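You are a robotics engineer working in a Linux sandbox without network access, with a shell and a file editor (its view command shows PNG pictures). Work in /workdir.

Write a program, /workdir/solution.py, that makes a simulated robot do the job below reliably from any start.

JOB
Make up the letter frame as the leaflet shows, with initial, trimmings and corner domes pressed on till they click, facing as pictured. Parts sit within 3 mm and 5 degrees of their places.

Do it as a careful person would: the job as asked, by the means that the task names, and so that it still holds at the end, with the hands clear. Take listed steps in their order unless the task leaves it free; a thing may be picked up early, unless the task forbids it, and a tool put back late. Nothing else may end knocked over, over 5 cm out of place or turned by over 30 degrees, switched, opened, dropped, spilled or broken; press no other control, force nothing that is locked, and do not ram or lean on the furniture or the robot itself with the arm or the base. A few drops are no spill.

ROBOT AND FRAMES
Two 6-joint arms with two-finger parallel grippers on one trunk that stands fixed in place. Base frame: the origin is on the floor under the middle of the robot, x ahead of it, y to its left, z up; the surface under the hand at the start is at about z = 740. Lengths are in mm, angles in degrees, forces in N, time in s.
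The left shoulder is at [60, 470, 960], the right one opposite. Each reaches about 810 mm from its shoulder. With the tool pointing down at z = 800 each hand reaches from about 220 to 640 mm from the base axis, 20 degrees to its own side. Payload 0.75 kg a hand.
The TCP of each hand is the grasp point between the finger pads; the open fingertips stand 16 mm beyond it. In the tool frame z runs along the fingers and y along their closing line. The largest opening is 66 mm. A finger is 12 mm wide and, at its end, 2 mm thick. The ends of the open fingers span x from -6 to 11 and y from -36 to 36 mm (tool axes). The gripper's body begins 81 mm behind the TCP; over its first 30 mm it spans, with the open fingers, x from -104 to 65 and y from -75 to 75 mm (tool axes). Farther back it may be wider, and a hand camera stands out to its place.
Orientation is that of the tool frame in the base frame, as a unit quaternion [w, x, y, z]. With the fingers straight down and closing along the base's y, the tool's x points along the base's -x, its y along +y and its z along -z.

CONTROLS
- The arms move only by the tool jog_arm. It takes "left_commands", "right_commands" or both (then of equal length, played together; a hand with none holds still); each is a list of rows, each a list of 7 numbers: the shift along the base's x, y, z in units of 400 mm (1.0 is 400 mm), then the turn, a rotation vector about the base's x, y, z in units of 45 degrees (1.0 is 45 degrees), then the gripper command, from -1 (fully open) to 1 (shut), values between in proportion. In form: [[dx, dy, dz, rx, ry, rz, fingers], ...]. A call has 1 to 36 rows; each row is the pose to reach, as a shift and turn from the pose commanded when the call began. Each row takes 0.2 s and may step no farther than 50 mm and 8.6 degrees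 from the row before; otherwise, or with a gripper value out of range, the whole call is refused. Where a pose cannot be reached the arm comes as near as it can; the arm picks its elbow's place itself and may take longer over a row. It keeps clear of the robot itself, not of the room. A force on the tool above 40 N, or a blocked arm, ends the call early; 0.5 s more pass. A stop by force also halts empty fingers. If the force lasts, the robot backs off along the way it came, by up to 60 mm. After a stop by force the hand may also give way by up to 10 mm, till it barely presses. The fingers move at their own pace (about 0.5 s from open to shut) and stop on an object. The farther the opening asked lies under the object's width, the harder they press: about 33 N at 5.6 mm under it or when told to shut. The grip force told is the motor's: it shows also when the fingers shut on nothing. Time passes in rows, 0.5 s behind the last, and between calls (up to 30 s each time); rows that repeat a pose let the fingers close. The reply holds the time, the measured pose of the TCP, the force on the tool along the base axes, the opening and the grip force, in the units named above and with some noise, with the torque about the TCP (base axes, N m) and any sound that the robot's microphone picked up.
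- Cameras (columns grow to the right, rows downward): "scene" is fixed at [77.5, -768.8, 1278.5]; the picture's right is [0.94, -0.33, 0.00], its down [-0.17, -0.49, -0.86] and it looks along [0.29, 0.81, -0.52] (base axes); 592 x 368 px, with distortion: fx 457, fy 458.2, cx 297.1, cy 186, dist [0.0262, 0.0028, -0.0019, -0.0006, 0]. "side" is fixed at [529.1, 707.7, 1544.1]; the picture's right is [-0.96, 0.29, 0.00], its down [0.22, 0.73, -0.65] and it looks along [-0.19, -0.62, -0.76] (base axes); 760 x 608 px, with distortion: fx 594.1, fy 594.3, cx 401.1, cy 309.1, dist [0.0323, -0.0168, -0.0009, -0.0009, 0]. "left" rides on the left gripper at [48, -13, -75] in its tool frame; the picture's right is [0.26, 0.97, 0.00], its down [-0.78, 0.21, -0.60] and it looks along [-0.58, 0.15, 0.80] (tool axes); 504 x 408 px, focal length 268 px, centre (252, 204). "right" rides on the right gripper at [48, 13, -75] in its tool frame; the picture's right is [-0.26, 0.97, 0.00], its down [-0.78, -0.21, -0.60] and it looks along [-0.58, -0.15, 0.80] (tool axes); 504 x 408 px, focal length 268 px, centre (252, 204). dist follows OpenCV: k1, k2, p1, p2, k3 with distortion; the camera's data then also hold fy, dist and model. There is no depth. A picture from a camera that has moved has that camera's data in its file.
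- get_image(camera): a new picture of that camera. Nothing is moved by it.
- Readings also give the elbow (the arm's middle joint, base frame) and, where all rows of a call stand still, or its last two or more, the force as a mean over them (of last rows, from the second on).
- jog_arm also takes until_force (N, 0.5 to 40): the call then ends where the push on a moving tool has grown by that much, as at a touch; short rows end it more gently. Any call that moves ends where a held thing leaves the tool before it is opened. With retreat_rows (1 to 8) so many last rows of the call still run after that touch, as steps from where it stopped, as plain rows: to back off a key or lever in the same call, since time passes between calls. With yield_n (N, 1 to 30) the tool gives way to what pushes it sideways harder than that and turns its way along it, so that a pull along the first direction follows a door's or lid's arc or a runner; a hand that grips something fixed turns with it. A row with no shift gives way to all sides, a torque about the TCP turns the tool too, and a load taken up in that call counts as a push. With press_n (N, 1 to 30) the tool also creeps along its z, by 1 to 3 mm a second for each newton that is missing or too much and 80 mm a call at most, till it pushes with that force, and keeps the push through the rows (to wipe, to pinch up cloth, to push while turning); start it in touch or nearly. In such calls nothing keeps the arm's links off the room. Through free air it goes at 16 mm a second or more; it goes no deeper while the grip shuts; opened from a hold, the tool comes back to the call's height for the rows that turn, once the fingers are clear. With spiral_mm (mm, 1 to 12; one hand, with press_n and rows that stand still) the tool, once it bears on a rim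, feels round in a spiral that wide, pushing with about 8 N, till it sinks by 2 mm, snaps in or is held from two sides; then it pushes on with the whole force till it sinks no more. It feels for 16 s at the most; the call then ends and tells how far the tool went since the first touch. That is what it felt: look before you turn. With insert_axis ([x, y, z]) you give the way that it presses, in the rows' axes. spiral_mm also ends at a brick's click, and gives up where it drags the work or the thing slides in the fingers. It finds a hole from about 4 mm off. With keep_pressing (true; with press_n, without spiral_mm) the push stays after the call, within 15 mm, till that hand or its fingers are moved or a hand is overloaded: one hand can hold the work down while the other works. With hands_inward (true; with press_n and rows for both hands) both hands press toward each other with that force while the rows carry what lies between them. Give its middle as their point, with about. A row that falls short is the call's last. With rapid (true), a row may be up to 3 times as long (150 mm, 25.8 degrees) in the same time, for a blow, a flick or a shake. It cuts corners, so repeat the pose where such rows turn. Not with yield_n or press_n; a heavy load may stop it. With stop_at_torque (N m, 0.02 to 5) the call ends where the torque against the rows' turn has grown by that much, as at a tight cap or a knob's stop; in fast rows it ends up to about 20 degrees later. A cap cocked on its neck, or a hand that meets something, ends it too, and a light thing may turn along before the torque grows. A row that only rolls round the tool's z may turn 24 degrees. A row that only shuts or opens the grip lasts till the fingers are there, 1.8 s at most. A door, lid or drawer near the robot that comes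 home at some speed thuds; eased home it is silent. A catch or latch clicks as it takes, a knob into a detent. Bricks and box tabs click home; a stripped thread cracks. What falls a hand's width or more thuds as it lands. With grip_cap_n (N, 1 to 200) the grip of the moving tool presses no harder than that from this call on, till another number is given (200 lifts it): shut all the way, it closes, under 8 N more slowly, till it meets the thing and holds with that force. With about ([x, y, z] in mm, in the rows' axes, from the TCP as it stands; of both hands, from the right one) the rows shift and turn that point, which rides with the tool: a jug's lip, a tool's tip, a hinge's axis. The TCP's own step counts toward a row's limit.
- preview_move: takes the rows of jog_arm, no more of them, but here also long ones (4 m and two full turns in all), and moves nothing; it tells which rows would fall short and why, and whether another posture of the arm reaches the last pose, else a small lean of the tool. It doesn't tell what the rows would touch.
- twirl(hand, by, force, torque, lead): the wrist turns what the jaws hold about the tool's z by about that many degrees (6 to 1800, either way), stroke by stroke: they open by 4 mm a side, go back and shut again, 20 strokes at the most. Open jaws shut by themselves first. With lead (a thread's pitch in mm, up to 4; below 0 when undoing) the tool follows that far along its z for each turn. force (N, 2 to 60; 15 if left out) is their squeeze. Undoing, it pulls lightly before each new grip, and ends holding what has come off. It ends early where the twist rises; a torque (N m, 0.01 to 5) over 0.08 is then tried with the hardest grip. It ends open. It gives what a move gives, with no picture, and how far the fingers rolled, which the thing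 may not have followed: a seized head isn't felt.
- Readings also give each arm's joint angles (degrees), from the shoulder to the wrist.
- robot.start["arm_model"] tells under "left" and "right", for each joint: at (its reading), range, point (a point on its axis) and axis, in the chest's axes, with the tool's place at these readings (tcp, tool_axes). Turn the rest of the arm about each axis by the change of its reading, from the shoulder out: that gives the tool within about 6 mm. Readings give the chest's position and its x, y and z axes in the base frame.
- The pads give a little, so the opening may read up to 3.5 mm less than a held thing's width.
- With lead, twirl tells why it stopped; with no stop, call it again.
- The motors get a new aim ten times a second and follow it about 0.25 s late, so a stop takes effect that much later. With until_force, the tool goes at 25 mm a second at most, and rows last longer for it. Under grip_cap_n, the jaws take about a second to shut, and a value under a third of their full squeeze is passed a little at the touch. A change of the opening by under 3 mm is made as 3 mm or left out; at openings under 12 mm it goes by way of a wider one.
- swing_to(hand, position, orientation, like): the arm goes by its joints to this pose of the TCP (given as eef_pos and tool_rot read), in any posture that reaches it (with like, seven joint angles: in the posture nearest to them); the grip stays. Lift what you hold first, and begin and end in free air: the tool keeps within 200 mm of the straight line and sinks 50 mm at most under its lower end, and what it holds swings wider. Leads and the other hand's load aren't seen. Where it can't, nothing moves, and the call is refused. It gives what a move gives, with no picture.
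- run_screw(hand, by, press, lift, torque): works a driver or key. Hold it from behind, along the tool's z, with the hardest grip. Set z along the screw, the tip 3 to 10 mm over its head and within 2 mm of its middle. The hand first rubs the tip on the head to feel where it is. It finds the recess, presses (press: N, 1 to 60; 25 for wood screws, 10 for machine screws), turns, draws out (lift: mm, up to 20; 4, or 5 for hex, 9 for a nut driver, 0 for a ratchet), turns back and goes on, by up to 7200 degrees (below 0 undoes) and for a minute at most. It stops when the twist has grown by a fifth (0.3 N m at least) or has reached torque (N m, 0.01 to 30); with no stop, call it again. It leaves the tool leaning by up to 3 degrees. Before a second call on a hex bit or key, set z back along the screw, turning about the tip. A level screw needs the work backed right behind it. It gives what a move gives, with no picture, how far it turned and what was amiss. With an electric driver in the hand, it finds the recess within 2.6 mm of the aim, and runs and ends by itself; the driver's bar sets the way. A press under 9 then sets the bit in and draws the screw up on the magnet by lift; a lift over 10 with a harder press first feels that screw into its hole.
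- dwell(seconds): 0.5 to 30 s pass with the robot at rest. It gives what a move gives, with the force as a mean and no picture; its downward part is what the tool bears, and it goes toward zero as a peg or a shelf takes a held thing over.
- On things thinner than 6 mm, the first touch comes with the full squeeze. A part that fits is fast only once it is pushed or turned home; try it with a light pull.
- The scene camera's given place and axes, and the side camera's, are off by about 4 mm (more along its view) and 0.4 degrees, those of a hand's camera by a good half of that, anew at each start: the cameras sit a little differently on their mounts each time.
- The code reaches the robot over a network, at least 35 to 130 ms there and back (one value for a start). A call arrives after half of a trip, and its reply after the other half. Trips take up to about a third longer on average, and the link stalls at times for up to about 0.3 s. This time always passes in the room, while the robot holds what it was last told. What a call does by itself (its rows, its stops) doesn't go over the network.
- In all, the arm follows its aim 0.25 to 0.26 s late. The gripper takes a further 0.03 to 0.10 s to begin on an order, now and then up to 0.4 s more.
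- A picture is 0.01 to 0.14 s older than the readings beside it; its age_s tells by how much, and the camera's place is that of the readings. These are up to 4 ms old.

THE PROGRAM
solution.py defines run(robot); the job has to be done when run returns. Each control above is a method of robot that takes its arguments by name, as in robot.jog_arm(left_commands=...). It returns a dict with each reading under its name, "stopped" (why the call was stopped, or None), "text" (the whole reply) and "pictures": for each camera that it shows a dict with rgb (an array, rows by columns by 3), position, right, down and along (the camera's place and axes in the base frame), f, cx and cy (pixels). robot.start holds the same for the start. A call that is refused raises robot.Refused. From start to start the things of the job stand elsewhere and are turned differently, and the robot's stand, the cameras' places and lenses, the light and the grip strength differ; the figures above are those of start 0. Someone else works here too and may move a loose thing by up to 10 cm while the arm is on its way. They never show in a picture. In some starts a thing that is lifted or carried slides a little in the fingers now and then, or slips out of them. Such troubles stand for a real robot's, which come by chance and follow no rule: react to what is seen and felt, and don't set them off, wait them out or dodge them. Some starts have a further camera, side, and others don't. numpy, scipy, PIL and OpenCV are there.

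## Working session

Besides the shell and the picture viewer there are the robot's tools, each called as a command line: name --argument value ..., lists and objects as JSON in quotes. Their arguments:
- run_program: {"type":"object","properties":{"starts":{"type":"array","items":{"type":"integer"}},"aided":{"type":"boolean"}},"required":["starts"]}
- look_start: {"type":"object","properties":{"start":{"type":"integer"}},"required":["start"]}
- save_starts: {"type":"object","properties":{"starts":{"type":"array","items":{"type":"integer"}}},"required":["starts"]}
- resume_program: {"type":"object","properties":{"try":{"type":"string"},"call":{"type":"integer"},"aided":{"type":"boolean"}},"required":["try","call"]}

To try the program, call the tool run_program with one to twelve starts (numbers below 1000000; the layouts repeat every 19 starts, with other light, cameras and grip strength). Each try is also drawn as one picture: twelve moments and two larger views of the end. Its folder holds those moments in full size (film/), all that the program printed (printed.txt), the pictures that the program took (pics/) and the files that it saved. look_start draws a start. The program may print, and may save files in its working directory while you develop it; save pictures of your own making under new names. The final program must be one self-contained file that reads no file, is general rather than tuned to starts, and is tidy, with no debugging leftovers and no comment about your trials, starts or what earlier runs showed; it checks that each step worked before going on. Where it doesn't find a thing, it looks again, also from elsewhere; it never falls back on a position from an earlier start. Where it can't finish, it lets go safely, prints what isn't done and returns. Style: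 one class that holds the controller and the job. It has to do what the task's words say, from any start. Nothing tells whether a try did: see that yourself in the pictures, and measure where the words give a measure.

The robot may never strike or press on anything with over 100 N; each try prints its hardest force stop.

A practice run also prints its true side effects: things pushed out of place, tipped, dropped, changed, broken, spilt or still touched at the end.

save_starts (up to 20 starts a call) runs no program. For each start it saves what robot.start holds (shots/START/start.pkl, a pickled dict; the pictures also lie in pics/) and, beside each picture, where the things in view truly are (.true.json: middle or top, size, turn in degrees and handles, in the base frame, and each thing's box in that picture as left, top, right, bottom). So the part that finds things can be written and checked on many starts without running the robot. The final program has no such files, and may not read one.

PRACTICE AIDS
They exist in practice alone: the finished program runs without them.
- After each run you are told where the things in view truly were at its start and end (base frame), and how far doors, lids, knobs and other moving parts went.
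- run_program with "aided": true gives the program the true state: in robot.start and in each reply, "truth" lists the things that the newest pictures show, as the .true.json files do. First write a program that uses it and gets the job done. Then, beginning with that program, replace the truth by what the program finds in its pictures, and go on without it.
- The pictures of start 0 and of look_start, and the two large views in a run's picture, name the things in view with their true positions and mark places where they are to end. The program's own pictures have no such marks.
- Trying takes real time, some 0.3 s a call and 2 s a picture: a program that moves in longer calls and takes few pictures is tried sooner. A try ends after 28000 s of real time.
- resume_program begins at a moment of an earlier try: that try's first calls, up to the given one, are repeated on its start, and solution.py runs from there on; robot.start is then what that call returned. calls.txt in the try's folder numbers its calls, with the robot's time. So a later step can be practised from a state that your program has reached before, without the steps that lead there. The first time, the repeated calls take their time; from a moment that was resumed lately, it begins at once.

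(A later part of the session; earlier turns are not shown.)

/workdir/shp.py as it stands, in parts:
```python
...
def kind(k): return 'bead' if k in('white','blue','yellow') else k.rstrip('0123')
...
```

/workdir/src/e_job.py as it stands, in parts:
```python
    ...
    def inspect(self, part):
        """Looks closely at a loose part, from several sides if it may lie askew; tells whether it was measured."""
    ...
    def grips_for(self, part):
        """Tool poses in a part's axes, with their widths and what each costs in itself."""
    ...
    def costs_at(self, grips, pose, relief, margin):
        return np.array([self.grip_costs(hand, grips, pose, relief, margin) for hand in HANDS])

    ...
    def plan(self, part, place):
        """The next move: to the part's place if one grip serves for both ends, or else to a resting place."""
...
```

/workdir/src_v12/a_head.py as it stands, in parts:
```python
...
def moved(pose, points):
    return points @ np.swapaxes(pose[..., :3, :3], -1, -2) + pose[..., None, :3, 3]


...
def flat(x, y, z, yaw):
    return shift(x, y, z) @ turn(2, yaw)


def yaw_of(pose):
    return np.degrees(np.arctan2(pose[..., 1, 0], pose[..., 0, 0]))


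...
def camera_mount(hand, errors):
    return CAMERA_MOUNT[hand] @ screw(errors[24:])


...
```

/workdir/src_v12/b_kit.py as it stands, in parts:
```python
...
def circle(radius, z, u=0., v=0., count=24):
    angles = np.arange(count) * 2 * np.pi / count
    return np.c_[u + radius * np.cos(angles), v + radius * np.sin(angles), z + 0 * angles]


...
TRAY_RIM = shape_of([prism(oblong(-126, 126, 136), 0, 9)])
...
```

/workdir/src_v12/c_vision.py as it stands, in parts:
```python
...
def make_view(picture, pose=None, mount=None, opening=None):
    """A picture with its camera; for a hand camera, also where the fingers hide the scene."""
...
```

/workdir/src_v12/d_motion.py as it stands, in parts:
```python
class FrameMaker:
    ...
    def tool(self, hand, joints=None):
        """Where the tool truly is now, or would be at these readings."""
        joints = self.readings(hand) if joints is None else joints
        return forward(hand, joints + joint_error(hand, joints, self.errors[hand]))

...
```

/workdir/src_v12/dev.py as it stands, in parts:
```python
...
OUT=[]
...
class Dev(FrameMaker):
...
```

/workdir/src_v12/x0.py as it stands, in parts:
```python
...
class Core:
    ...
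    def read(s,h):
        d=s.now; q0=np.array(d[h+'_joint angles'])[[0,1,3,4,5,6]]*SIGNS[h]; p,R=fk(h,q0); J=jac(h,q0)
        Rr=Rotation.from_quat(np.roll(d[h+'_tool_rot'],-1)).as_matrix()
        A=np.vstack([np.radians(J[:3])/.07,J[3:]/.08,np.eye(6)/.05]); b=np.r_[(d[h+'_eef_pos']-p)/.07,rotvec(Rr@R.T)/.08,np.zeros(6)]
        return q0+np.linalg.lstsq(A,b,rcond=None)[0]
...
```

run_program --starts '[411,412,413,414,415,416,417,418,419,420,421,429]'

```text
start 411: the program ran to its end; ended at 2238 s after 1402 calls; force stops 0; side effects: none; picture: runs/053_start411/film.png
truly, at the start (base frame, mm): long moulding middle [450.0, 324.0, 746.0], turned 180.0 degrees; short moulding middle [473.0, 138.0, 746.0], turned 3.0 degrees; long moulding middle [330.0, 274.0, 746.0], turned -6.0 degrees; short moulding middle [356.0, 367.0, 746.0], turned 176.0 degrees; mount card middle [267.0, 70.0, 752.0], turned 16.0 degrees; dotted initial middle [294.0, -78.0, 746.0], turned 25.0 degrees; corner dome middle [298.0, -231.0, 751.0], turned -92.0 degrees; corner dome middle [291.0, -405.0, 751.0], turned -92.0 degrees; corner dome middle [356.0, -292.0, 751.0], turned -92.0 degrees; corner dome middle [413.0, -352.0, 751.0], turned -92.0 degrees; large rose middle [416.0, -294.0, 755.0], turned -92.0 degrees; large rose middle [294.0, -347.0, 755.0], turned -22.0 degrees; small rose middle [358.0, -234.0, 753.0], turned -62.0 degrees; small rose middle [471.0, -413.0, 753.0], turned 48.0 degrees; medium rose middle [351.0, -408.0, 754.0], turned -82.0 degrees; leaf sprig middle [485.0, -245.0, 753.0], turned -42.0 degrees
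truly, at the end (base frame, mm): long moulding middle [359.0, -30.0, 754.0], turned -90.0 degrees; short moulding middle [439.0, 74.0, 754.0], turned 0.0 degrees; long moulding middle [517.0, -30.0, 754.0], turned 90.0 degrees; short moulding middle [438.0, -134.0, 754.0], turned 180.0 degrees; mount card middle [457.0, -29.0, 750.0], turned -90.0 degrees; dotted initial middle [456.0, -30.0, 758.0], turned -90.0 degrees; corner dome middle [518.0, 74.0, 767.0], turned 179.0 degrees; corner dome middle [359.0, -134.0, 767.0], turned -159.0 degrees; corner dome middle [517.0, -134.0, 767.0], turned 176.0 degrees; corner dome middle [360.0, 74.0, 767.0], turned 34.0 degrees; large rose middle [481.0, -97.0, 759.0], turned -90.0 degrees; large rose middle [395.0, 37.0, 759.0], turned -90.0 degrees; small rose middle [446.0, -80.0, 757.0], turned -90.0 degrees; small rose middle [434.0, 22.0, 757.0], turned -90.0 degrees; medium rose middle [419.0, -104.0, 758.0], turned -90.0 degrees; leaf sprig middle [388.0, -98.0, 757.0], turned -90.0 degrees
The frame is made up.

start 412: the program ran to its end; ended at 2321 s after 1474 calls; force stops 0; side effects: none; picture: runs/053_start412/film.png
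truly, at the start (base frame, mm): long moulding middle [347.0, 152.0, 746.0], turned -5.0 degrees; short moulding middle [392.0, 213.0, 746.0], turned 5.0 degrees; long moulding middle [398.0, 261.0, 746.0], turned -1.0 degrees; short moulding middle [333.0, 323.0, 746.0], turned -173.0 degrees; mount card middle [291.0, -28.0, 752.0], turned -8.0 degrees; dotted initial middle [297.0, -131.0, 746.0], turned 93.0 degrees; corner dome middle [302.0, -240.0, 751.0], turned -84.0 degrees; corner dome middle [319.0, -413.0, 751.0], turned -84.0 degrees; corner dome middle [368.0, -292.0, 751.0], turned -84.0 degrees; corner dome middle [433.0, -344.0, 751.0], turned -84.0 degrees; large rose middle [427.0, -286.0, 755.0], turned -84.0 degrees; large rose middle [314.0, -355.0, 755.0], turned -14.0 degrees; small rose middle [362.0, -234.0, 753.0], turned -54.0 degrees; small rose middle [498.0, -396.0, 753.0], turned 56.0 degrees; medium rose middle [379.0, -407.0, 754.0], turned -74.0 degrees; leaf sprig middle [490.0, -228.0, 753.0], turned -34.0 degrees
truly, at the end (base frame, mm): long moulding middle [518.0, -29.0, 754.0], turned -90.0 degrees; short moulding middle [439.0, 74.0, 754.0], turned 0.0 degrees; long moulding middle [359.0, -29.0, 754.0], turned -90.0 degrees; short moulding middle [438.0, -133.0, 754.0], turned -180.0 degrees; mount card middle [457.0, -29.0, 750.0], turned -90.0 degrees; dotted initial middle [457.0, -30.0, 758.0], turned -90.0 degrees; corner dome middle [518.0, 75.0, 767.0], turned -176.0 degrees; corner dome middle [359.0, -133.0, 767.0], turned -174.0 degrees; corner dome middle [517.0, -133.0, 767.0], turned -176.0 degrees; corner dome middle [360.0, 75.0, 767.0], turned 36.0 degrees; large rose middle [481.0, -96.0, 759.0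], turned -89.0 degrees; large rose middle [396.0, 38.0, 759.0], turned -89.0 degrees; small rose middle [446.0, -79.0, 757.0], turned -88.0 degrees; small rose middle [434.0, 23.0, 757.0], turned -89.0 degrees; medium rose middle [419.0, -103.0, 758.0], turned -90.0 degrees; leaf sprig middle [388.0, -98.0, 757.0], turned -90.0 degrees
The frame is made up.

start 413: the program ran to its end; ended at 3139 s after 2024 calls; force stops 1, the hardest at 40 N; side effects: none; picture: runs/053_start413/film.png
truly, at the start (base frame, mm): long moulding middle [550.0, 198.0, 746.0], turned -174.0 degrees; short moulding middle [473.0, 252.0, 746.0], turned 4.0 degrees; long moulding middle [430.0, 303.0, 746.0], turned 1.0 degrees; short moulding middle [510.0, 343.0, 746.0], turned 0.0 degrees; mount card middle [361.0, 96.0, 752.0], turned 25.0 degrees; dotted initial middle [383.0, -43.0, 746.0], turned -8.0 degrees; corner dome middle [412.0, -188.0, 751.0], turned -90.0 degrees; corner dome middle [411.0, -362.0, 751.0], turned -90.0 degrees; corner dome middle [472.0, -246.0, 751.0], turned -90.0 degrees; corner dome middle [531.0, -305.0, 751.0], turned -90.0 degrees; large rose middle [532.0, -247.0, 755.0], turned -90.0 degrees; large rose middle [411.0, -304.0, 755.0], turned -20.0 degrees; small rose middle [472.0, -188.0, 753.0], turned -60.0 degrees; small rose middle [591.0, -363.0, 753.0], turned 50.0 degrees; medium rose middle [471.0, -362.0, 754.0], turned -80.0 degrees; leaf sprig middle [600.0, -195.0, 753.0], turned -40.0 degrees
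truly, at the end (base frame, mm): long moulding middle [617.0, 21.0, 754.0], turned 90.0 degrees; short moulding middle [538.0, 125.0, 754.0], turned 0.0 degrees; long moulding middle [458.0, 21.0, 754.0], turned 90.0 degrees; short moulding middle [537.0, -83.0, 754.0], turned -180.0 degrees; mount card middle [556.0, 20.0, 750.0], turned -90.0 degrees; dotted initial middle [556.0, 20.0, 758.0], turned -90.0 degrees; corner dome middle [617.0, 124.0, 767.0], turned 138.0 degrees; corner dome middle [617.0, -84.0, 767.0], turned -161.0 degrees; corner dome middle [459.0, 124.0, 767.0], turned 178.0 degrees; large rose middle [581.0, -47.0, 759.0], turned -90.0 degrees; large rose middle [495.0, 87.0, 759.0], turned -90.0 degrees; small rose middle [546.0, -30.0, 757.0], turned -90.0 degrees; small rose middle [534.0, 72.0, 757.0], turned -90.0 degrees; leaf sprig middle [487.0, -48.0, 757.0], turned -91.0 degrees; paper butterfly middle [579.0, 82.0, 756.0], turned -90.0 degrees; name stud middle [491.0, 50.0, 754.0], turned -90.0 degrees
the left arm was stopped: stopped in row 2 (left hand): the force on the tool passed its limit at 40 N (the readings are from after the stop); the commanded pose is now the measured one
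The frame is made up.

start 414: the program ran to its end; ended at 2956 s after 1867 calls; force stops 0; side effects: none; picture: runs/053_start414/film.png
truly, at the start (base frame, mm): long moulding middle [533.0, 185.0, 746.0], turned 12.0 degrees; short moulding middle [468.0, 260.0, 746.0], turned -5.0 degrees; long moulding middle [400.0, 317.0, 746.0], turned 5.0 degrees; short moulding middle [630.0, 382.0, 746.0], turned -173.0 degrees; mount card middle [351.0, 89.0, 752.0], turned -21.0 degrees; dotted initial middle [340.0, -17.0, 746.0], turned -99.0 degrees; corner dome middle [419.0, -202.0, 751.0], turned -87.0 degrees; corner dome middle [428.0, -376.0, 751.0], turned -87.0 degrees; corner dome middle [482.0, -257.0, 751.0], turned -87.0 degrees; corner dome middle [545.0, -312.0, 751.0], turned -87.0 degrees; large rose middle [542.0, -254.0, 755.0], turned -87.0 degrees; large rose middle [425.0, -318.0, 755.0], turned -17.0 degrees; small rose middle [479.0, -199.0, 753.0], turned -57.0 degrees; small rose middle [607.0, -367.0, 753.0], turned 53.0 degrees; medium rose middle [488.0, -373.0, 754.0], turned -77.0 degrees; leaf sprig middle [606.0, -199.0, 753.0], turned -37.0 degrees
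truly, at the end (base frame, mm): long moulding middle [618.0, 21.0, 754.0], turned -90.0 degrees; short moulding middle [539.0, 124.0, 754.0], turned -180.0 degrees; long moulding middle [459.0, 21.0, 754.0], turned 90.0 degrees; short moulding middle [539.0, -83.0, 754.0], turned 0.0 degrees; mount card middle [557.0, 20.0, 750.0], turned -90.0 degrees; dotted initial middle [557.0, 20.0, 758.0], turned -90.0 degrees; corner dome middle [618.0, 124.0, 767.0], turned 157.0 degrees; corner dome middle [459.0, -84.0, 767.0], turned -176.0 degrees; corner dome middle [617.0, -84.0, 767.0], turned -174.0 degrees; corner dome middle [460.0, 124.0, 767.0], turned 31.0 degrees; large rose middle [581.0, -47.0, 759.0], turned -90.0 degrees; large rose middle [496.0, 87.0, 759.0], turned -90.0 degrees; small rose middle [546.0, -30.0, 757.0], turned -90.0 degrees; small rose middle [535.0, 72.0, 757.0], turned -90.0 degrees; medium rose middle [519.0, -54.0, 758.0], turned -90.0 degrees; leaf sprig middle [489.0, -48.0, 757.0], turned -89.0 degrees
The frame is made up.

start 415: the program ran to its end; ended at 2569 s after 1708 calls; force stops 0; side effects: none; picture: runs/053_start415/film.png
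truly, at the start (base frame, mm): long moulding middle [514.0, 143.0, 746.0], turned 15.0 degrees; short moulding middle [462.0, 237.0, 746.0], turned -180.0 degrees; long moulding middle [473.0, 355.0, 746.0], turned 1.0 degrees; short moulding middle [453.0, 307.0, 746.0], turned -4.0 degrees; mount card middle [365.0, -2.0, 752.0], turned 3.0 degrees; dotted initial middle [345.0, -111.0, 746.0], turned 1.0 degrees; corner dome middle [402.0, -293.0, 751.0], turned -80.0 degrees; corner dome middle [431.0, -465.0, 751.0], turned -80.0 degrees; corner dome middle [471.0, -340.0, 751.0], turned -80.0 degrees; corner dome middle [540.0, -388.0, 751.0], turned -80.0 degrees; large rose middle [530.0, -330.0, 755.0], turned -80.0 degrees; large rose middle [421.0, -408.0, 755.0], turned -10.0 degrees; small rose middle [461.0, -283.0, 753.0], turned -50.0 degrees; small rose middle [608.0, -435.0, 753.0], turned 60.0 degrees; medium rose middle [490.0, -455.0, 754.0], turned -70.0 degrees; leaf sprig middle [588.0, -268.0, 753.0], turned -30.0 degrees
truly, at the end (base frame, mm): long moulding middle [617.0, -29.0, 754.0], turned -90.0 degrees; short moulding middle [538.0, 75.0, 754.0], turned 0.0 degrees; long moulding middle [459.0, -29.0, 754.0], turned 90.0 degrees; short moulding middle [538.0, -133.0, 754.0], turned 180.0 degrees; mount card middle [557.0, -29.0, 750.0], turned -90.0 degrees; dotted initial middle [556.0, -30.0, 758.0], turned -90.0 degrees; corner dome middle [617.0, 74.0, 767.0], turned -175.0 degrees; corner dome middle [459.0, -133.0, 767.0], turned -170.0 degrees; corner dome middle [617.0, -134.0, 767.0], turned 174.0 degrees; corner dome middle [459.0, 75.0, 767.0], turned -150.0 degrees; large rose middle [581.0, -97.0, 759.0], turned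 -89.0 degrees; large rose middle [495.0, 37.0, 759.0], turned -90.0 degrees; small rose middle [546.0, -80.0, 757.0], turned -91.0 degrees; small rose middle [534.0, 22.0, 757.0], turned -91.0 degrees; medium rose middle [519.0, -104.0, 758.0], turned -90.0 degrees; leaf sprig middle [488.0, -98.0, 757.0], turned -91.0 degrees
The frame is made up.

start 416: the program ran to its end; ended at 2611 s after 1745 calls; force stops 0; side effects: none; picture: runs/053_start416/film.png
truly, at the start (base frame, mm): long moulding middle [440.0, 282.0, 746.0], turned -170.0 degrees; short moulding middle [523.0, 357.0, 746.0], turned -2.0 degrees; long moulding middle [484.0, 443.0, 746.0], turned -2.0 degrees; short moulding middle [494.0, 505.0, 746.0], turned -175.0 degrees; mount card middle [317.0, 139.0, 752.0], turned -22.0 degrees; dotted initial middle [323.0, 29.0, 746.0], turned 100.0 degrees; corner dome middle [301.0, -98.0, 751.0], turned -87.0 degrees; corner dome middle [311.0, -272.0, 751.0], turned -87.0 degrees; corner dome middle [364.0, -153.0, 751.0], turned -87.0 degrees; corner dome middle [428.0, -207.0, 751.0], turned -87.0 degrees; large rose middle [424.0, -149.0, 755.0], turned -87.0 degrees; large rose middle [308.0, -214.0, 755.0], turned -17.0 degrees; small rose middle [361.0, -95.0, 753.0], turned -57.0 degrees; small rose middle [491.0, -261.0, 753.0], turned 53.0 degrees; medium rose middle [371.0, -268.0, 754.0], turned -77.0 degrees; leaf sprig middle [488.0, -93.0, 753.0], turned -37.0 degrees
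truly, at the end (base frame, mm): long moulding middle [567.0, 120.0, 754.0], turned -90.0 degrees; short moulding middle [488.0, 223.0, 754.0], turned 0.0 degrees; long moulding middle [409.0, 120.0, 754.0], turned 90.0 degrees; short moulding middle [488.0, 15.0, 754.0], turned 0.0 degrees; mount card middle [506.0, 119.0, 750.0], turned -90.0 degrees; dotted initial middle [506.0, 119.0, 758.0], turned -90.0 degrees; corner dome middle [567.0, 224.0, 767.0], turned -121.0 degrees; corner dome middle [409.0, 16.0, 767.0], turned 31.0 degrees; corner dome middle [409.0, 224.0, 767.0], turned -145.0 degrees; corner dome middle [567.0, 16.0, 767.0], turned 177.0 degrees; large rose middle [531.0, 53.0, 759.0], turned -92.0 degrees; large rose middle [445.0, 187.0, 759.0], turned -90.0 degrees; small rose middle [496.0, 70.0, 757.0], turned -90.0 degrees; small rose middle [484.0, 172.0, 757.0], turned -89.0 degrees; medium rose middle [469.0, 46.0, 758.0], turned -89.0 degrees; leaf sprig middle [438.0, 51.0, 757.0], turned -90.0 degrees
The frame is made up.

start 417: the program ran to its end; ended at 882 s after 333 calls; force stops 0; side effects: none; picture: runs/053_start417/film.png
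truly, at the start (base frame, mm): long moulding middle [490.0, 225.0, 746.0], turned 3.0 degrees; short moulding middle [458.0, 312.0, 746.0], turned -4.0 degrees; long moulding middle [472.0, 488.0, 746.0], turned 179.0 degrees; short moulding middle [534.0, 363.0, 746.0], turned 0.0 degrees; mount card middle [428.0, 122.0, 752.0], turned 6.0 degrees; dotted initial middle [431.0, 5.0, 746.0], turned 153.0 degrees; corner dome middle [412.0, -173.0, 751.0], turned -87.0 degrees; corner dome middle [422.0, -347.0, 751.0], turned -87.0 degrees; corner dome middle [475.0, -228.0, 751.0], turned -87.0 degrees; corner dome middle [539.0, -282.0, 751.0], turned -87.0 degrees; large rose middle [535.0, -224.0, 755.0], turned -87.0 degrees; large rose middle [419.0, -289.0, 755.0], turned -17.0 degrees; small rose middle [472.0, -170.0, 753.0], turned -57.0 degrees; small rose middle [602.0, -337.0, 753.0], turned 53.0 degrees; medium rose middle [482.0, -344.0, 754.0], turned -77.0 degrees; leaf sprig middle [600.0, -169.0, 753.0], turned -37.0 degrees
truly, at the end (base frame, mm): long moulding middle [490.0, 225.0, 746.0], turned 3.0 degrees; short moulding middle [458.0, 312.0, 746.0], turned -4.0 degrees; long moulding middle [472.0, 488.0, 746.0], turned 179.0 degrees; short moulding middle [534.0, 363.0, 746.0], turned 0.0 degrees; mount card middle [474.0, 108.0, 751.0], turned -176.0 degrees; dotted initial middle [431.0, 5.0, 746.0], turned 153.0 degrees; corner dome middle [412.0, -173.0, 751.0], turned -87.0 degrees; corner dome middle [422.0, -347.0, 751.0], turned -87.0 degrees; corner dome middle [475.0, -228.0, 751.0], turned -87.0 degrees; corner dome middle [539.0, -282.0, 751.0], turned -87.0 degrees; large rose middle [535.0, -224.0, 755.0], turned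 -87.0 degrees; large rose middle [419.0, -289.0, 755.0], turned -17.0 degrees; small rose middle [472.0, -170.0, 753.0], turned -57.0 degrees; small rose middle [602.0, -337.0, 753.0], turned 53.0 degrees; medium rose middle [482.0, -344.0, 754.0], turned -77.0 degrees; leaf sprig middle [600.0, -169.0, 753.0], turned -37.0 degrees
the left arm was stopped: stopped in row 12 (left hand): the held thing left the tool; the commanded pose is now the measured one
No grip found for the card as it lies.
No grip found for the card as it lies.
No grip found for the card as it lies.
No grip found for the card as it lies.
No grip found for the card as it lies.
No grip found for the card as it lies.
No grip found for the card as it lies.
No grip found for the card as it lies.
No grip found for the card as it lies.
No grip found for the card as it lies.
Stopped: the card would not go on
Not done: card, initial, yellow bead, white bead, blue bead, large rose, small rose, medium rose, small rose, large rose, butterfly, leaf sprig, long moulding, long moulding, short moulding, short moulding, corner dome, corner dome, corner dome, corner dome

start 418: the program ran to its end; ended at 2436 s after 1536 calls; force stops 0; side effects: none; picture: runs/053_start418/film.png
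truly, at the start (base frame, mm): long moulding middle [425.0, 239.0, 746.0], turned 1.0 degrees; short moulding middle [294.0, 308.0, 746.0], turned 7.0 degrees; long moulding middle [326.0, 381.0, 746.0], turned 168.0 degrees; short moulding middle [455.0, 456.0, 746.0], turned -8.0 degrees; mount card middle [265.0, 158.0, 752.0], turned -4.0 degrees; dotted initial middle [283.0, -49.0, 746.0], turned -108.0 degrees; corner dome middle [299.0, -162.0, 751.0], turned -97.0 degrees; corner dome middle [278.0, -334.0, 751.0], turned -97.0 degrees; corner dome middle [351.0, -227.0, 751.0], turned -97.0 degrees; corner dome middle [404.0, -291.0, 751.0], turned -97.0 degrees; large rose middle [411.0, -234.0, 755.0], turned -97.0 degrees; large rose middle [285.0, -277.0, 755.0], turned -27.0 degrees; small rose middle [358.0, -169.0, 753.0], turned -67.0 degrees; small rose middle [456.0, -356.0, 753.0], turned 43.0 degrees; medium rose middle [337.0, -342.0, 754.0], turned -87.0 degrees; leaf sprig middle [484.0, -191.0, 753.0], turned -47.0 degrees
truly, at the end (base frame, mm): long moulding middle [518.0, 71.0, 754.0], turned 90.0 degrees; short moulding middle [439.0, 174.0, 754.0], turned 0.0 degrees; long moulding middle [359.0, 71.0, 754.0], turned -90.0 degrees; short moulding middle [439.0, -34.0, 754.0], turned -180.0 degrees; mount card middle [457.0, 70.0, 750.0], turned -90.0 degrees; dotted initial middle [456.0, 70.0, 758.0], turned -90.0 degrees; corner dome middle [517.0, 175.0, 767.0], turned -10.0 degrees; corner dome middle [359.0, -33.0, 767.0], turned 164.0 degrees; corner dome middle [517.0, -33.0, 767.0], turned 172.0 degrees; large rose middle [481.0, 4.0, 759.0], turned -90.0 degrees; large rose middle [395.0, 138.0, 759.0], turned -90.0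 degrees; small rose middle [446.0, 21.0, 757.0], turned -90.0 degrees; small rose middle [434.0, 123.0, 757.0], turned -91.0 degrees; medium rose middle [419.0, -3.0, 758.0], turned -89.0 degrees; leaf sprig middle [388.0, 2.0, 757.0], turned -90.0 degrees; paper butterfly middle [479.0, 133.0, 756.0], turned -90.0 degrees
The frame is made up.

start 419: the program ran to its end; ended at 3056 s after 1925 calls; force stops 0; side effects: none; picture: runs/053_start419/film.png
truly, at the start (base frame, mm): long moulding middle [507.0, 230.0, 746.0], turned -179.0 degrees; short moulding middle [419.0, 453.0, 746.0], turned 2.0 degrees; long moulding middle [415.0, 285.0, 746.0], turned 5.0 degrees; short moulding middle [516.0, 385.0, 746.0], turned 7.0 degrees; mount card middle [317.0, 170.0, 752.0], turned -16.0 degrees; dotted initial middle [284.0, -64.0, 746.0], turned 5.0 degrees; corner dome middle [382.0, -154.0, 751.0], turned -79.0 degrees; corner dome middle [413.0, -325.0, 751.0], turned -79.0 degrees; corner dome middle [451.0, -200.0, 751.0], turned -79.0 degrees; corner dome middle [521.0, -247.0, 751.0], turned -79.0 degrees; large rose middle [510.0, -190.0, 755.0], turned -79.0 degrees; large rose middle [403.0, -268.0, 755.0], turned -9.0 degrees; small rose middle [441.0, -143.0, 753.0], turned -49.0 degrees; small rose middle [590.0, -293.0, 753.0], turned 61.0 degrees; medium rose middle [472.0, -315.0, 754.0], turned -69.0 degrees; leaf sprig middle [567.0, -126.0, 753.0], turned -29.0 degrees
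truly, at the end (base frame, mm): long moulding middle [567.0, 70.0, 754.0], turned 90.0 degrees; short moulding middle [488.0, -34.0, 754.0], turned -180.0 degrees; long moulding middle [408.0, 70.0, 754.0], turned -90.0 degrees; short moulding middle [487.0, 174.0, 754.0], turned 0.0 degrees; mount card middle [506.0, 70.0, 750.0], turned -90.0 degrees; dotted initial middle [505.0, 69.0, 758.0], turned -90.0 degrees; corner dome middle [566.0, 174.0, 767.0], turned 129.0 degrees; corner dome middle [408.0, -34.0, 767.0], turned -168.0 degrees; corner dome middle [566.0, -34.0, 767.0], turned -167.0 degrees; corner dome middle [408.0, 174.0, 767.0], turned 97.0 degrees; large rose middle [530.0, 3.0, 759.0], turned -90.0 degrees; large rose middle [444.0, 137.0, 759.0], turned -90.0 degrees; small rose middle [495.0, 20.0, 757.0], turned -89.0 degrees; small rose middle [483.0, 122.0, 757.0], turned -90.0 degrees; medium rose middle [468.0, -4.0, 758.0], turned -90.0 degrees; leaf sprig middle [437.0, 1.0, 757.0], turned -90.0 degrees
The frame is made up.

start 420: the program ran to its end; ended at 2957 s after 1970 calls; force stops 0; side effects: none; picture: runs/053_start420/film.png
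truly, at the start (base frame, mm): long moulding middle [492.0, 406.0, 746.0], turned 8.0 degrees; short moulding middle [312.0, 166.0, 746.0], turned -90.0 degrees; long moulding middle [457.0, 471.0, 746.0], turned 179.0 degrees; short moulding middle [539.0, 278.0, 746.0], turned 140.0 degrees; mount card middle [377.0, 102.0, 752.0], turned -8.0 degrees; dotted initial middle [351.0, -5.0, 746.0], turned -67.0 degrees; corner dome middle [394.0, -172.0, 751.0], turned -95.0 degrees; corner dome middle [378.0, -345.0, 751.0], turned -95.0 degrees; corner dome middle [449.0, -235.0, 751.0], turned -95.0 degrees; corner dome middle [503.0, -299.0, 751.0], turned -95.0 degrees; large rose middle [508.0, -241.0, 755.0], turned -95.0 degrees; large rose middle [383.0, -287.0, 755.0], turned -25.0 degrees; small rose middle [454.0, -177.0, 753.0], turned -65.0 degrees; small rose middle [557.0, -362.0, 753.0], turned 45.0 degrees; medium rose middle [438.0, -351.0, 754.0], turned -85.0 degrees; leaf sprig middle [580.0, -196.0, 753.0], turned -45.0 degrees
truly, at the end (base frame, mm): long moulding middle [618.0, 70.0, 754.0], turned -90.0 degrees; short moulding middle [539.0, -34.0, 754.0], turned -180.0 degrees; long moulding middle [459.0, 71.0, 754.0], turned -90.0 degrees; short moulding middle [539.0, 175.0, 754.0], turned 180.0 degrees; mount card middle [557.0, 70.0, 750.0], turned -90.0 degrees; dotted initial middle [557.0, 70.0, 758.0], turned -90.0 degrees; corner dome middle [618.0, 175.0, 767.0], turned 130.0 degrees; corner dome middle [460.0, -33.0, 767.0], turned 29.0 degrees; corner dome middle [618.0, -33.0, 767.0], turned 176.0 degrees; corner dome middle [460.0, 175.0, 767.0], turned 69.0 degrees; large rose middle [582.0, 4.0, 759.0], turned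 -89.0 degrees; large rose middle [496.0, 138.0, 759.0], turned -91.0 degrees; small rose middle [547.0, 21.0, 757.0], turned -90.0 degrees; small rose middle [535.0, 123.0, 757.0], turned -89.0 degrees; medium rose middle [520.0, -3.0, 758.0], turned -90.0 degrees; leaf sprig middle [489.0, 2.0, 757.0], turned -91.0 degrees
The frame is made up.

start 421: the program ran to its end; ended at 2682 s after 1737 calls; force stops 0; side effects: none; picture: runs/053_start421/film.png
truly, at the start (base frame, mm): long moulding middle [349.0, 239.0, 746.0], turned 171.0 degrees; short moulding middle [436.0, 297.0, 746.0], turned 1.0 degrees; long moulding middle [375.0, 361.0, 746.0], turned 1.0 degrees; short moulding middle [316.0, 425.0, 746.0], turned -5.0 degrees; mount card middle [253.0, 106.0, 752.0], turned -28.0 degrees; dotted initial middle [241.0, -18.0, 746.0], turned 146.0 degrees; corner dome middle [287.0, -124.0, 751.0], turned -89.0 degrees; corner dome middle [291.0, -298.0, 751.0], turned -89.0 degrees; corner dome middle [348.0, -181.0, 751.0], turned -89.0 degrees; corner dome middle [409.0, -237.0, 751.0], turned -89.0 degrees; large rose middle [408.0, -179.0, 755.0], turned -89.0 degrees; large rose middle [289.0, -240.0, 755.0], turned -19.0 degrees; small rose middle [347.0, -123.0, 753.0], turned -59.0 degrees; small rose middle [471.0, -294.0, 753.0], turned 51.0 degrees; medium rose middle [351.0, -297.0, 754.0], turned -79.0 degrees; leaf sprig middle [474.0, -126.0, 753.0], turned -39.0 degrees
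truly, at the end (base frame, mm): long moulding middle [517.0, 71.0, 754.0], turned -90.0 degrees; short moulding middle [438.0, 175.0, 754.0], turned 0.0 degrees; long moulding middle [359.0, 71.0, 754.0], turned -90.0 degrees; short moulding middle [439.0, -34.0, 754.0], turned -180.0 degrees; mount card middle [457.0, 70.0, 750.0], turned -90.0 degrees; dotted initial middle [456.0, 70.0, 758.0], turned -90.0 degrees; corner dome middle [517.0, 175.0, 767.0], turned -108.0 degrees; corner dome middle [359.0, -33.0, 767.0], turned 99.0 degrees; corner dome middle [517.0, -33.0, 767.0], turned 178.0 degrees; corner dome middle [359.0, 175.0, 767.0], turned 24.0 degrees; large rose middle [481.0, 4.0, 759.0], turned -90.0 degrees; large rose middle [395.0, 138.0, 759.0], turned -90.0 degrees; small rose middle [446.0, 21.0, 757.0], turned -90.0 degrees; small rose middle [434.0, 123.0, 757.0], turned -91.0 degrees; medium rose middle [419.0, -3.0, 758.0], turned -90.0 degrees; leaf sprig middle [388.0, 2.0, 757.0], turned -90.0 degrees
The frame is made up.

start 429: the program ran to its end; ended at 2198 s after 1361 calls; force stops 0; side effects: none; picture: runs/053_start429/film.png
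truly, at the start (base frame, mm): long moulding middle [590.0, 177.0, 746.0], turned -6.0 degrees; short moulding middle [477.0, 236.0, 746.0], turned 0.0 degrees; long moulding middle [551.0, 316.0, 746.0], turned -5.0 degrees; short moulding middle [576.0, 395.0, 746.0], turned -5.0 degrees; mount card middle [430.0, 58.0, 752.0], turned 6.0 degrees; dotted initial middle [420.0, -83.0, 746.0], turned -45.0 degrees; corner dome middle [479.0, -221.0, 751.0], turned -87.0 degrees; corner dome middle [487.0, -395.0, 751.0], turned -87.0 degrees; corner dome middle [542.0, -276.0, 751.0], turned -87.0 degrees; corner dome middle [604.0, -331.0, 751.0], turned -87.0 degrees; large rose middle [602.0, -273.0, 755.0], turned -87.0 degrees; large rose middle [485.0, -337.0, 755.0], turned -17.0 degrees; small rose middle [539.0, -218.0, 753.0], turned -57.0 degrees; small rose middle [667.0, -387.0, 753.0], turned 53.0 degrees; medium rose middle [547.0, -392.0, 754.0], turned -77.0 degrees; leaf sprig middle [667.0, -219.0, 753.0], turned -37.0 degrees
truly, at the end (base frame, mm): long moulding middle [590.0, 177.0, 746.0], turned -6.0 degrees; short moulding middle [477.0, 236.0, 746.0], turned 0.0 degrees; long moulding middle [551.0, 316.0, 746.0], turned -5.0 degrees; short moulding middle [576.0, 395.0, 746.0], turned -5.0 degrees; mount card middle [607.0, 20.0, 750.0], turned -89.0 degrees; dotted initial middle [607.0, 19.0, 758.0], turned -90.0 degrees; corner dome middle [480.0, -221.0, 751.0], turned -87.0 degrees; corner dome middle [488.0, -395.0, 751.0], turned -87.0 degrees; corner dome middle [543.0, -276.0, 751.0], turned -87.0 degrees; corner dome middle [605.0, -331.0, 751.0], turned -87.0 degrees; large rose middle [632.0, -47.0, 759.0], turned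 -89.0 degrees; large rose middle [546.0, 87.0, 759.0], turned -90.0 degrees; small rose middle [597.0, -30.0, 757.0], turned -90.0 degrees; small rose middle [585.0, 72.0, 757.0], turned -90.0 degrees; medium rose middle [570.0, -54.0, 758.0], turned -90.0 degrees; leaf sprig middle [540.0, -49.0, 757.0], turned -83.0 degrees
Stopped: the leaf sprig is on its peg but would not turn
Not done: leaf sprig, long moulding, long moulding, short moulding, short moulding, corner dome, corner dome, corner dome, corner dome
```

```bash
cd /workdir; cat replay.py; echo ------; cat resume3.py; ls runs/053_start417 runs/053_start417/pics | head -20; tail -5 runs/053_start417/calls.txt
```

```text
# replay.py RUN : rebuilds the calibration of a final-build run from its pictures, writes log.pkl
import sys,glob,json,pickle
exec(open('lib.py').read())
from PIL import Image
d=glob.glob('runs/'+sys.argv[1])[0]
P=[]
for f in sorted(glob.glob(d+'/pics/*.png'),key=lambda f:int(f.split('/')[-1].split('_')[0])):
    n,c=f.split('/')[-1][:-4].split('_'); j=json.load(open(f[:-4]+'.json')); j.update(n=int(n),cam=c,file=f); P.append(j)
def pic(j): return {**j,'rgb':np.array(Image.open(j['file']).convert('RGB'))}
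def q_of(j):
    T=shift(*j['position']); T[:3,:3]=Rotation.from_matrix(np.array([j[a] for a in('right','down','along')]).T).as_matrix()
    return backward(j['cam'],T@inverse(CAMERA_MOUNT[j['cam']]))
Q=[j for j in P if j['n']>0]
class R:
    start={'pictures':{j['cam']:0 for j in P if j['n']==0}}
    def get_image(s,camera):
        j=[j for j in Q if j['cam']==camera][0]; Q.remove(j); return {'pictures':{camera:pic(j)}}
class M(FrameMaker):
    q={h:np.zeros(6) for h in HANDS}
    def readings(s,h): return s.q[h]
    def swing(s,*a): pass
    def travel(s,h,*a): s.active=h
    def look(s,h=None):
        j=Q.pop(0)
        if j['cam']!=h: print('hand differs',j['n'],h)
        h=j['cam']; s.q[h]=q_of(j); m=camera_mount(h,s.errors[h]); v=make_view(pic(j),s.tool(h)@m,m,66.); v.green=s.green[h]; s.last=j['n']; return v
b=M(R()); b.prepare(); print('calibrated at',b.last,b.board[:3,3],yaw_of(b.board),len(b.sightings)); b.survey(); print(b.last,b.tray[:3,3])
log=[dict(n=j['n'],file=j['file'],hand=j['cam'],q=q_of(j),err=b.errors[j['cam']],w=66.,green=b.green[j['cam']],focal=j['f'],board=b.board,tray=b.tray,riser=None,tag='',name='',held=None,
          parts=[(p.kind.name,p.pose,False) for p in b.parts]) for j in P if j['cam'] in HANDS and j['n']>0]
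pickle.dump(dict(log=log,errors=b.errors,board=b.board),open(d+'/replay.pkl','wb'))
------
# resume3.py RUN:picture:first:last ... [extra.py]: resumes of final-build runs (after replay.py)
import sys,pickle,os,glob
exec(open('lib.py').read())
SS={}
for a in sys.argv[1:]:
    if a.endswith('.py'): continue
    r,n,k,k2=a.split(':'); n,k=int(n),int(k)
    D=pickle.load(open(f'runs/{r}/replay.pkl','rb')); l=[x for x in D['log'] if x['n']==n][0]
    N=sorted(int(f.split('/')[-1].split('_')[0]) for f in glob.glob(f'runs/{r}/pics/*.png') if '/000_' not in f)
    C=[x.split() for x in open(f'runs/{r}/calls.txt') if 'get_image' in x]; assert len(C)==len(N),(len(C),len(N))
    c=C[N.index(n)]; L=lambda a: None if a is None else a.tolist()
    parts=[(a,L(D['board']@flat(*STEPS[i][1:]) if i<k else b),i<k) for i,(a,b,_) in enumerate(l['parts'])]
    for i in range(k,20):   # of twins, the one left over
        tw=[j for j in range(k) if STEPS[j][0]==STEPS[i][0]]
        if tw: print('twin',STEPS[i][0],l['parts'][i][1][:2,3],l['parts'][tw[0]][1][:2,3])
    SS[float(c[1])]=dict(errors={h:L(e) for h,e in D['errors'].items()},board=L(D['board']),tray=L(l['tray']),riser=None,parts=parts,
       green={x['hand']:L(x['green']) for x in D['log']},active=l['hand'],k=(k,int(k2)))
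    print(r,'call',c[0],c[1])
code=open('resume2.py').read().split("code=f'''")[1].split("'''")[0]
code=eval("f'''"+code+"'''")
extra=open(sys.argv[-1]).read() if sys.argv[-1].endswith('.py') else 'def extra(b): pass\n'
open('src/e18.py','w').write(extra+code); os.system('./mk.sh e18.py')
runs/053_start417:
calls.txt
film
film.png
pics
printed.txt
solution.py

runs/053_start417/pics:
000_left.json
000_left.png
000_right.json
000_right.png
000_scene.json
000_scene.png
000_side.json
000_side.png
003_scene.json
003_scene.png
004_side.json
329 864.3 s jog_arm
330 870.5 s jog_arm
331 871.6 s dwell
332 871.7 s get_image
333 882.4 s jog_arm
```

View /workdir/runs/053_start417/film.png

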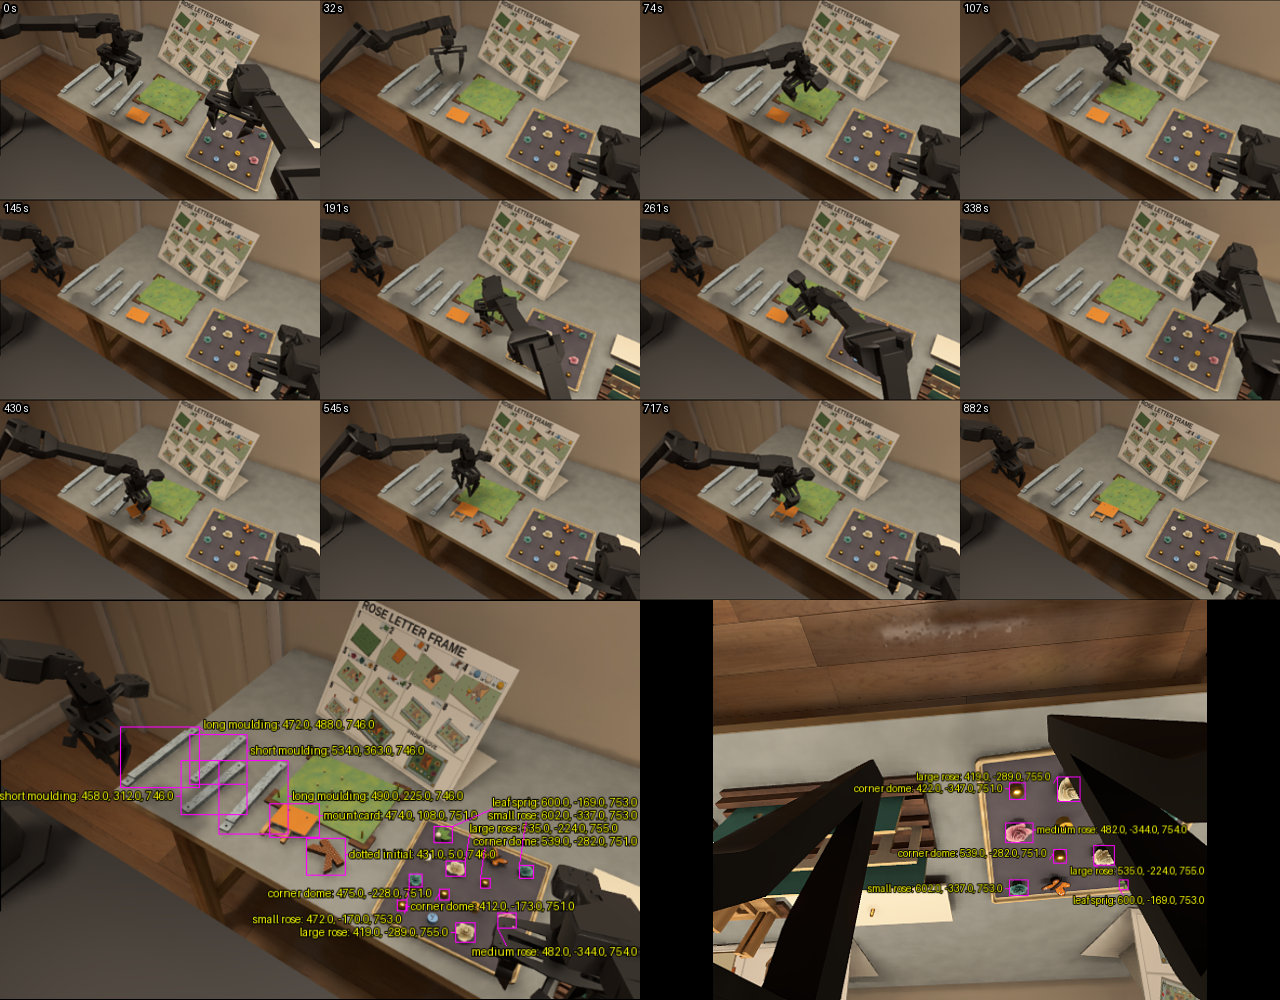

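```bash
cd /workdir; (timeout 100 python3 replay.py 053_start417 > r417.txt 2>&1 &) ; timeout 100 python3 replay.py 053_start429; sleep 2; cat r417.txt; ls runs/053_start417/pics | grep png | sort -n | sed -n '36,56p' | tr '\n' ' '; echo; ls runs/053_start429/pics | grep png | sort -n | tail -24 | tr '\n' ' '; echo; tail -110 runs/053_start429/calls.txt | awk '{printf "%s%s ", ($4=="get_image"?"\n"$1":":""), substr($4,1,1)}'; cat t130.py
```

```text
calibrated at 118 [590.39735442  17.0212901  748.17673854] -90.30651566448671 24
147 [ 572. -302.  744.]
calibrated at 137 [586.91790207  70.44189158 748.06077987] -89.94238730654895 24
167 [ 504. -252.  744.]
127_right.png 131_right.png 134_right.png 137_right.png 142_left.png 145_left.png 148_left.png 152_left.png 155_left.png 159_left.png 164_right.png 167_right.png 172_left.png 175_left.png 180_left.png 183_left.png 197_left.png 199_left.png 202_left.png 204_left.png 210_left.png 
1279_right.png 1281_right.png 1284_right.png 1286_right.png 1290_right.png 1303_right.png 1307_left.png 1322_left.png 1324_left.png 1327_left.png 1329_left.png 1334_left.png 1343_left.png 1356_left.png 1361_right.png 1364_right.png 1368_left.png 1381_left.png 1384_left.png 1395_left.png 1398_left.png 1412_left.png 1415_left.png 1424_left.png 
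j j j j j j d 
1259:g d 
1261:g j d 
1264:g d 
1266:g j j j d 
1271:g j j j j j j j d 
1280:g j j j j j j j j j j j d 
1293:g j j j d 
1298:g j d 
1301:g j j d 
1305:g j j j j j j j j j j d 
1317:g j d 
1320:g j j j j j j j j j d 
1331:g j d 
1334:g j j j j j j j j j j j j d 
1348:g j d 
1351:g j j j j j j j d 
1360:g j import sys,cv2,glob,numpy as np
d=glob.glob(f'runs/{sys.argv[1]}')[0]; ims=[]
for n in sys.argv[2:]:
    f=glob.glob(f'{d}/pics/{int(n):03d}_*.png')[0]; im=cv2.imread(f); cv2.putText(im,f.split('/')[-1],(3,14),0,.5,(0,255,255),1); ims.append(im)
while len(ims)%3: ims.append(0*ims[0])
cv2.imwrite('v.png',np.vstack([np.hstack(ims[i:i+3]) for i in range(0,len(ims),3)]))
```

```bash
cd /workdir; ls runs/053_start417/pics | grep png | sort -n | sed -n '57,70p' | tr '\n' ' '; python3 t130.py 053_start429 1343 1356 1364 1368 1381 1384 1395 1412 1424; cp v.png v429.png; cat > t147.py <<'EOF'
import pickle,time,glob,json
from PIL import Image
import os; os.system('cd src; cat a_head.py b_kit.py c_vision.py d_motion.py e_job.py dev.py > ../dev_lib.py')
exec(open('dev_lib.py').read())
S=pickle.load(open('shots/0/start.pkl','rb'))
class R: start=S; Refused=KeyError
def load(run):
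    D=pickle.load(open(f'runs/{run}/replay.pkl','rb')); l=D['log'][-1]
    b=Dev(R()); b.errors=D['errors']; b.board=D['board']; b.tray=l['tray']; b.right_limit=moved(b.tray,TRAY_RIM.solids[0])[:,1].min()-10
    for p,(_,pose,done) in zip(b.parts,l['parts']): p.pose,p.done=pose,done
    def view(x):
        j=json.load(open(x['file'][:-4]+'.json')); j['rgb']=np.array(Image.open(x['file']).convert('RGB')); h=x['hand']; m=camera_mount(h,b.errors[h])
        v=make_view(j,b.tool(h,x['q'])@m,m,66.); v.green=x['green']; return v
    return b,D,view
if __name__=='__main__':
    b,D,view=load('053_start417'); part=b.parts[0]; b.riser=flat(*part.pose[:2,3],750,yaw_of(part.pose)); print('riser',b.riser[:3,3],yaw_of(b.riser))
    L=D['log'][-3:]; print([x['n'] for x in L]); V=[view(x) for x in L]
    b.close_view=lambda *a,**k: V.pop(0); part.pose=flat(474,108,740,-176); part.suspect=True
    b.inspect(part); print('\n'.join(OUT)); print(part.askew,part.pose)
    pickle.dump((part.pose,part.askew,b.riser),open('c417.pkl','wb'))
    relief,grips=b.relief(part),b.grips_for(part); c=b.costs_at(grips,part.pose,relief,14); print('taking',c.min(1),(c+grips.costs).min(1)); print(b.plan(part,flat(0,18,0,0)).cost)
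    im=np.clip((relief[0][230:430,720:920]-738)*12,0,255).astype(np.uint8); im=cv2.cvtColor(cv2.resize(im,None,fx=3,fy=3,interpolation=0),8)
    for p in moved(part.pose,part.kind.corners): cv2.circle(im,(int((p[1]+700-720)*3),int((p[0]-150-230)*3)),3,(0,0,255),-1)
    a=cv2.imread(L[0]['file']); cv2.imwrite('v.png',np.hstack([im[::-1,::-1],cv2.resize(a,(741,600))]))
EOF
python3 t147.py
```

```text
223_left.png 227_left.png 243_left.png 245_left.png 248_left.png 250_left.png 261_left.png 264_left.png 268_left.png 273_left.png 277_left.png 282_left.png 285_left.png 289_left.png riser [426. 124. 750.] -171.9092798622979
[368, 373, 377]
0 inspect card 0.53 0.73 [472.6 108.4 740.0] -176.00 [-1.4 0.4]
0 askew 0.71 [472.2 108.0 748.6] 2.09 7.34
0 upright 0.70
0 inspect card 0.87 0.76 [470.7 106.3 740.0] -175.36 [-1.9 -2.1]
0 inspect card 0.87 0.47 [468.0 103.3 740.0] -175.15 [-4.6 -5.0]
0 truth ()
False [[ -1.     0.08   0.   470.72]
 [ -0.08  -1.     0.   106.25]
 [  0.     0.     1.   740.  ]
 [  0.     0.     0.     1.  ]]
taking [102.   104.07] [102.   113.17]
104.11275299380064
```

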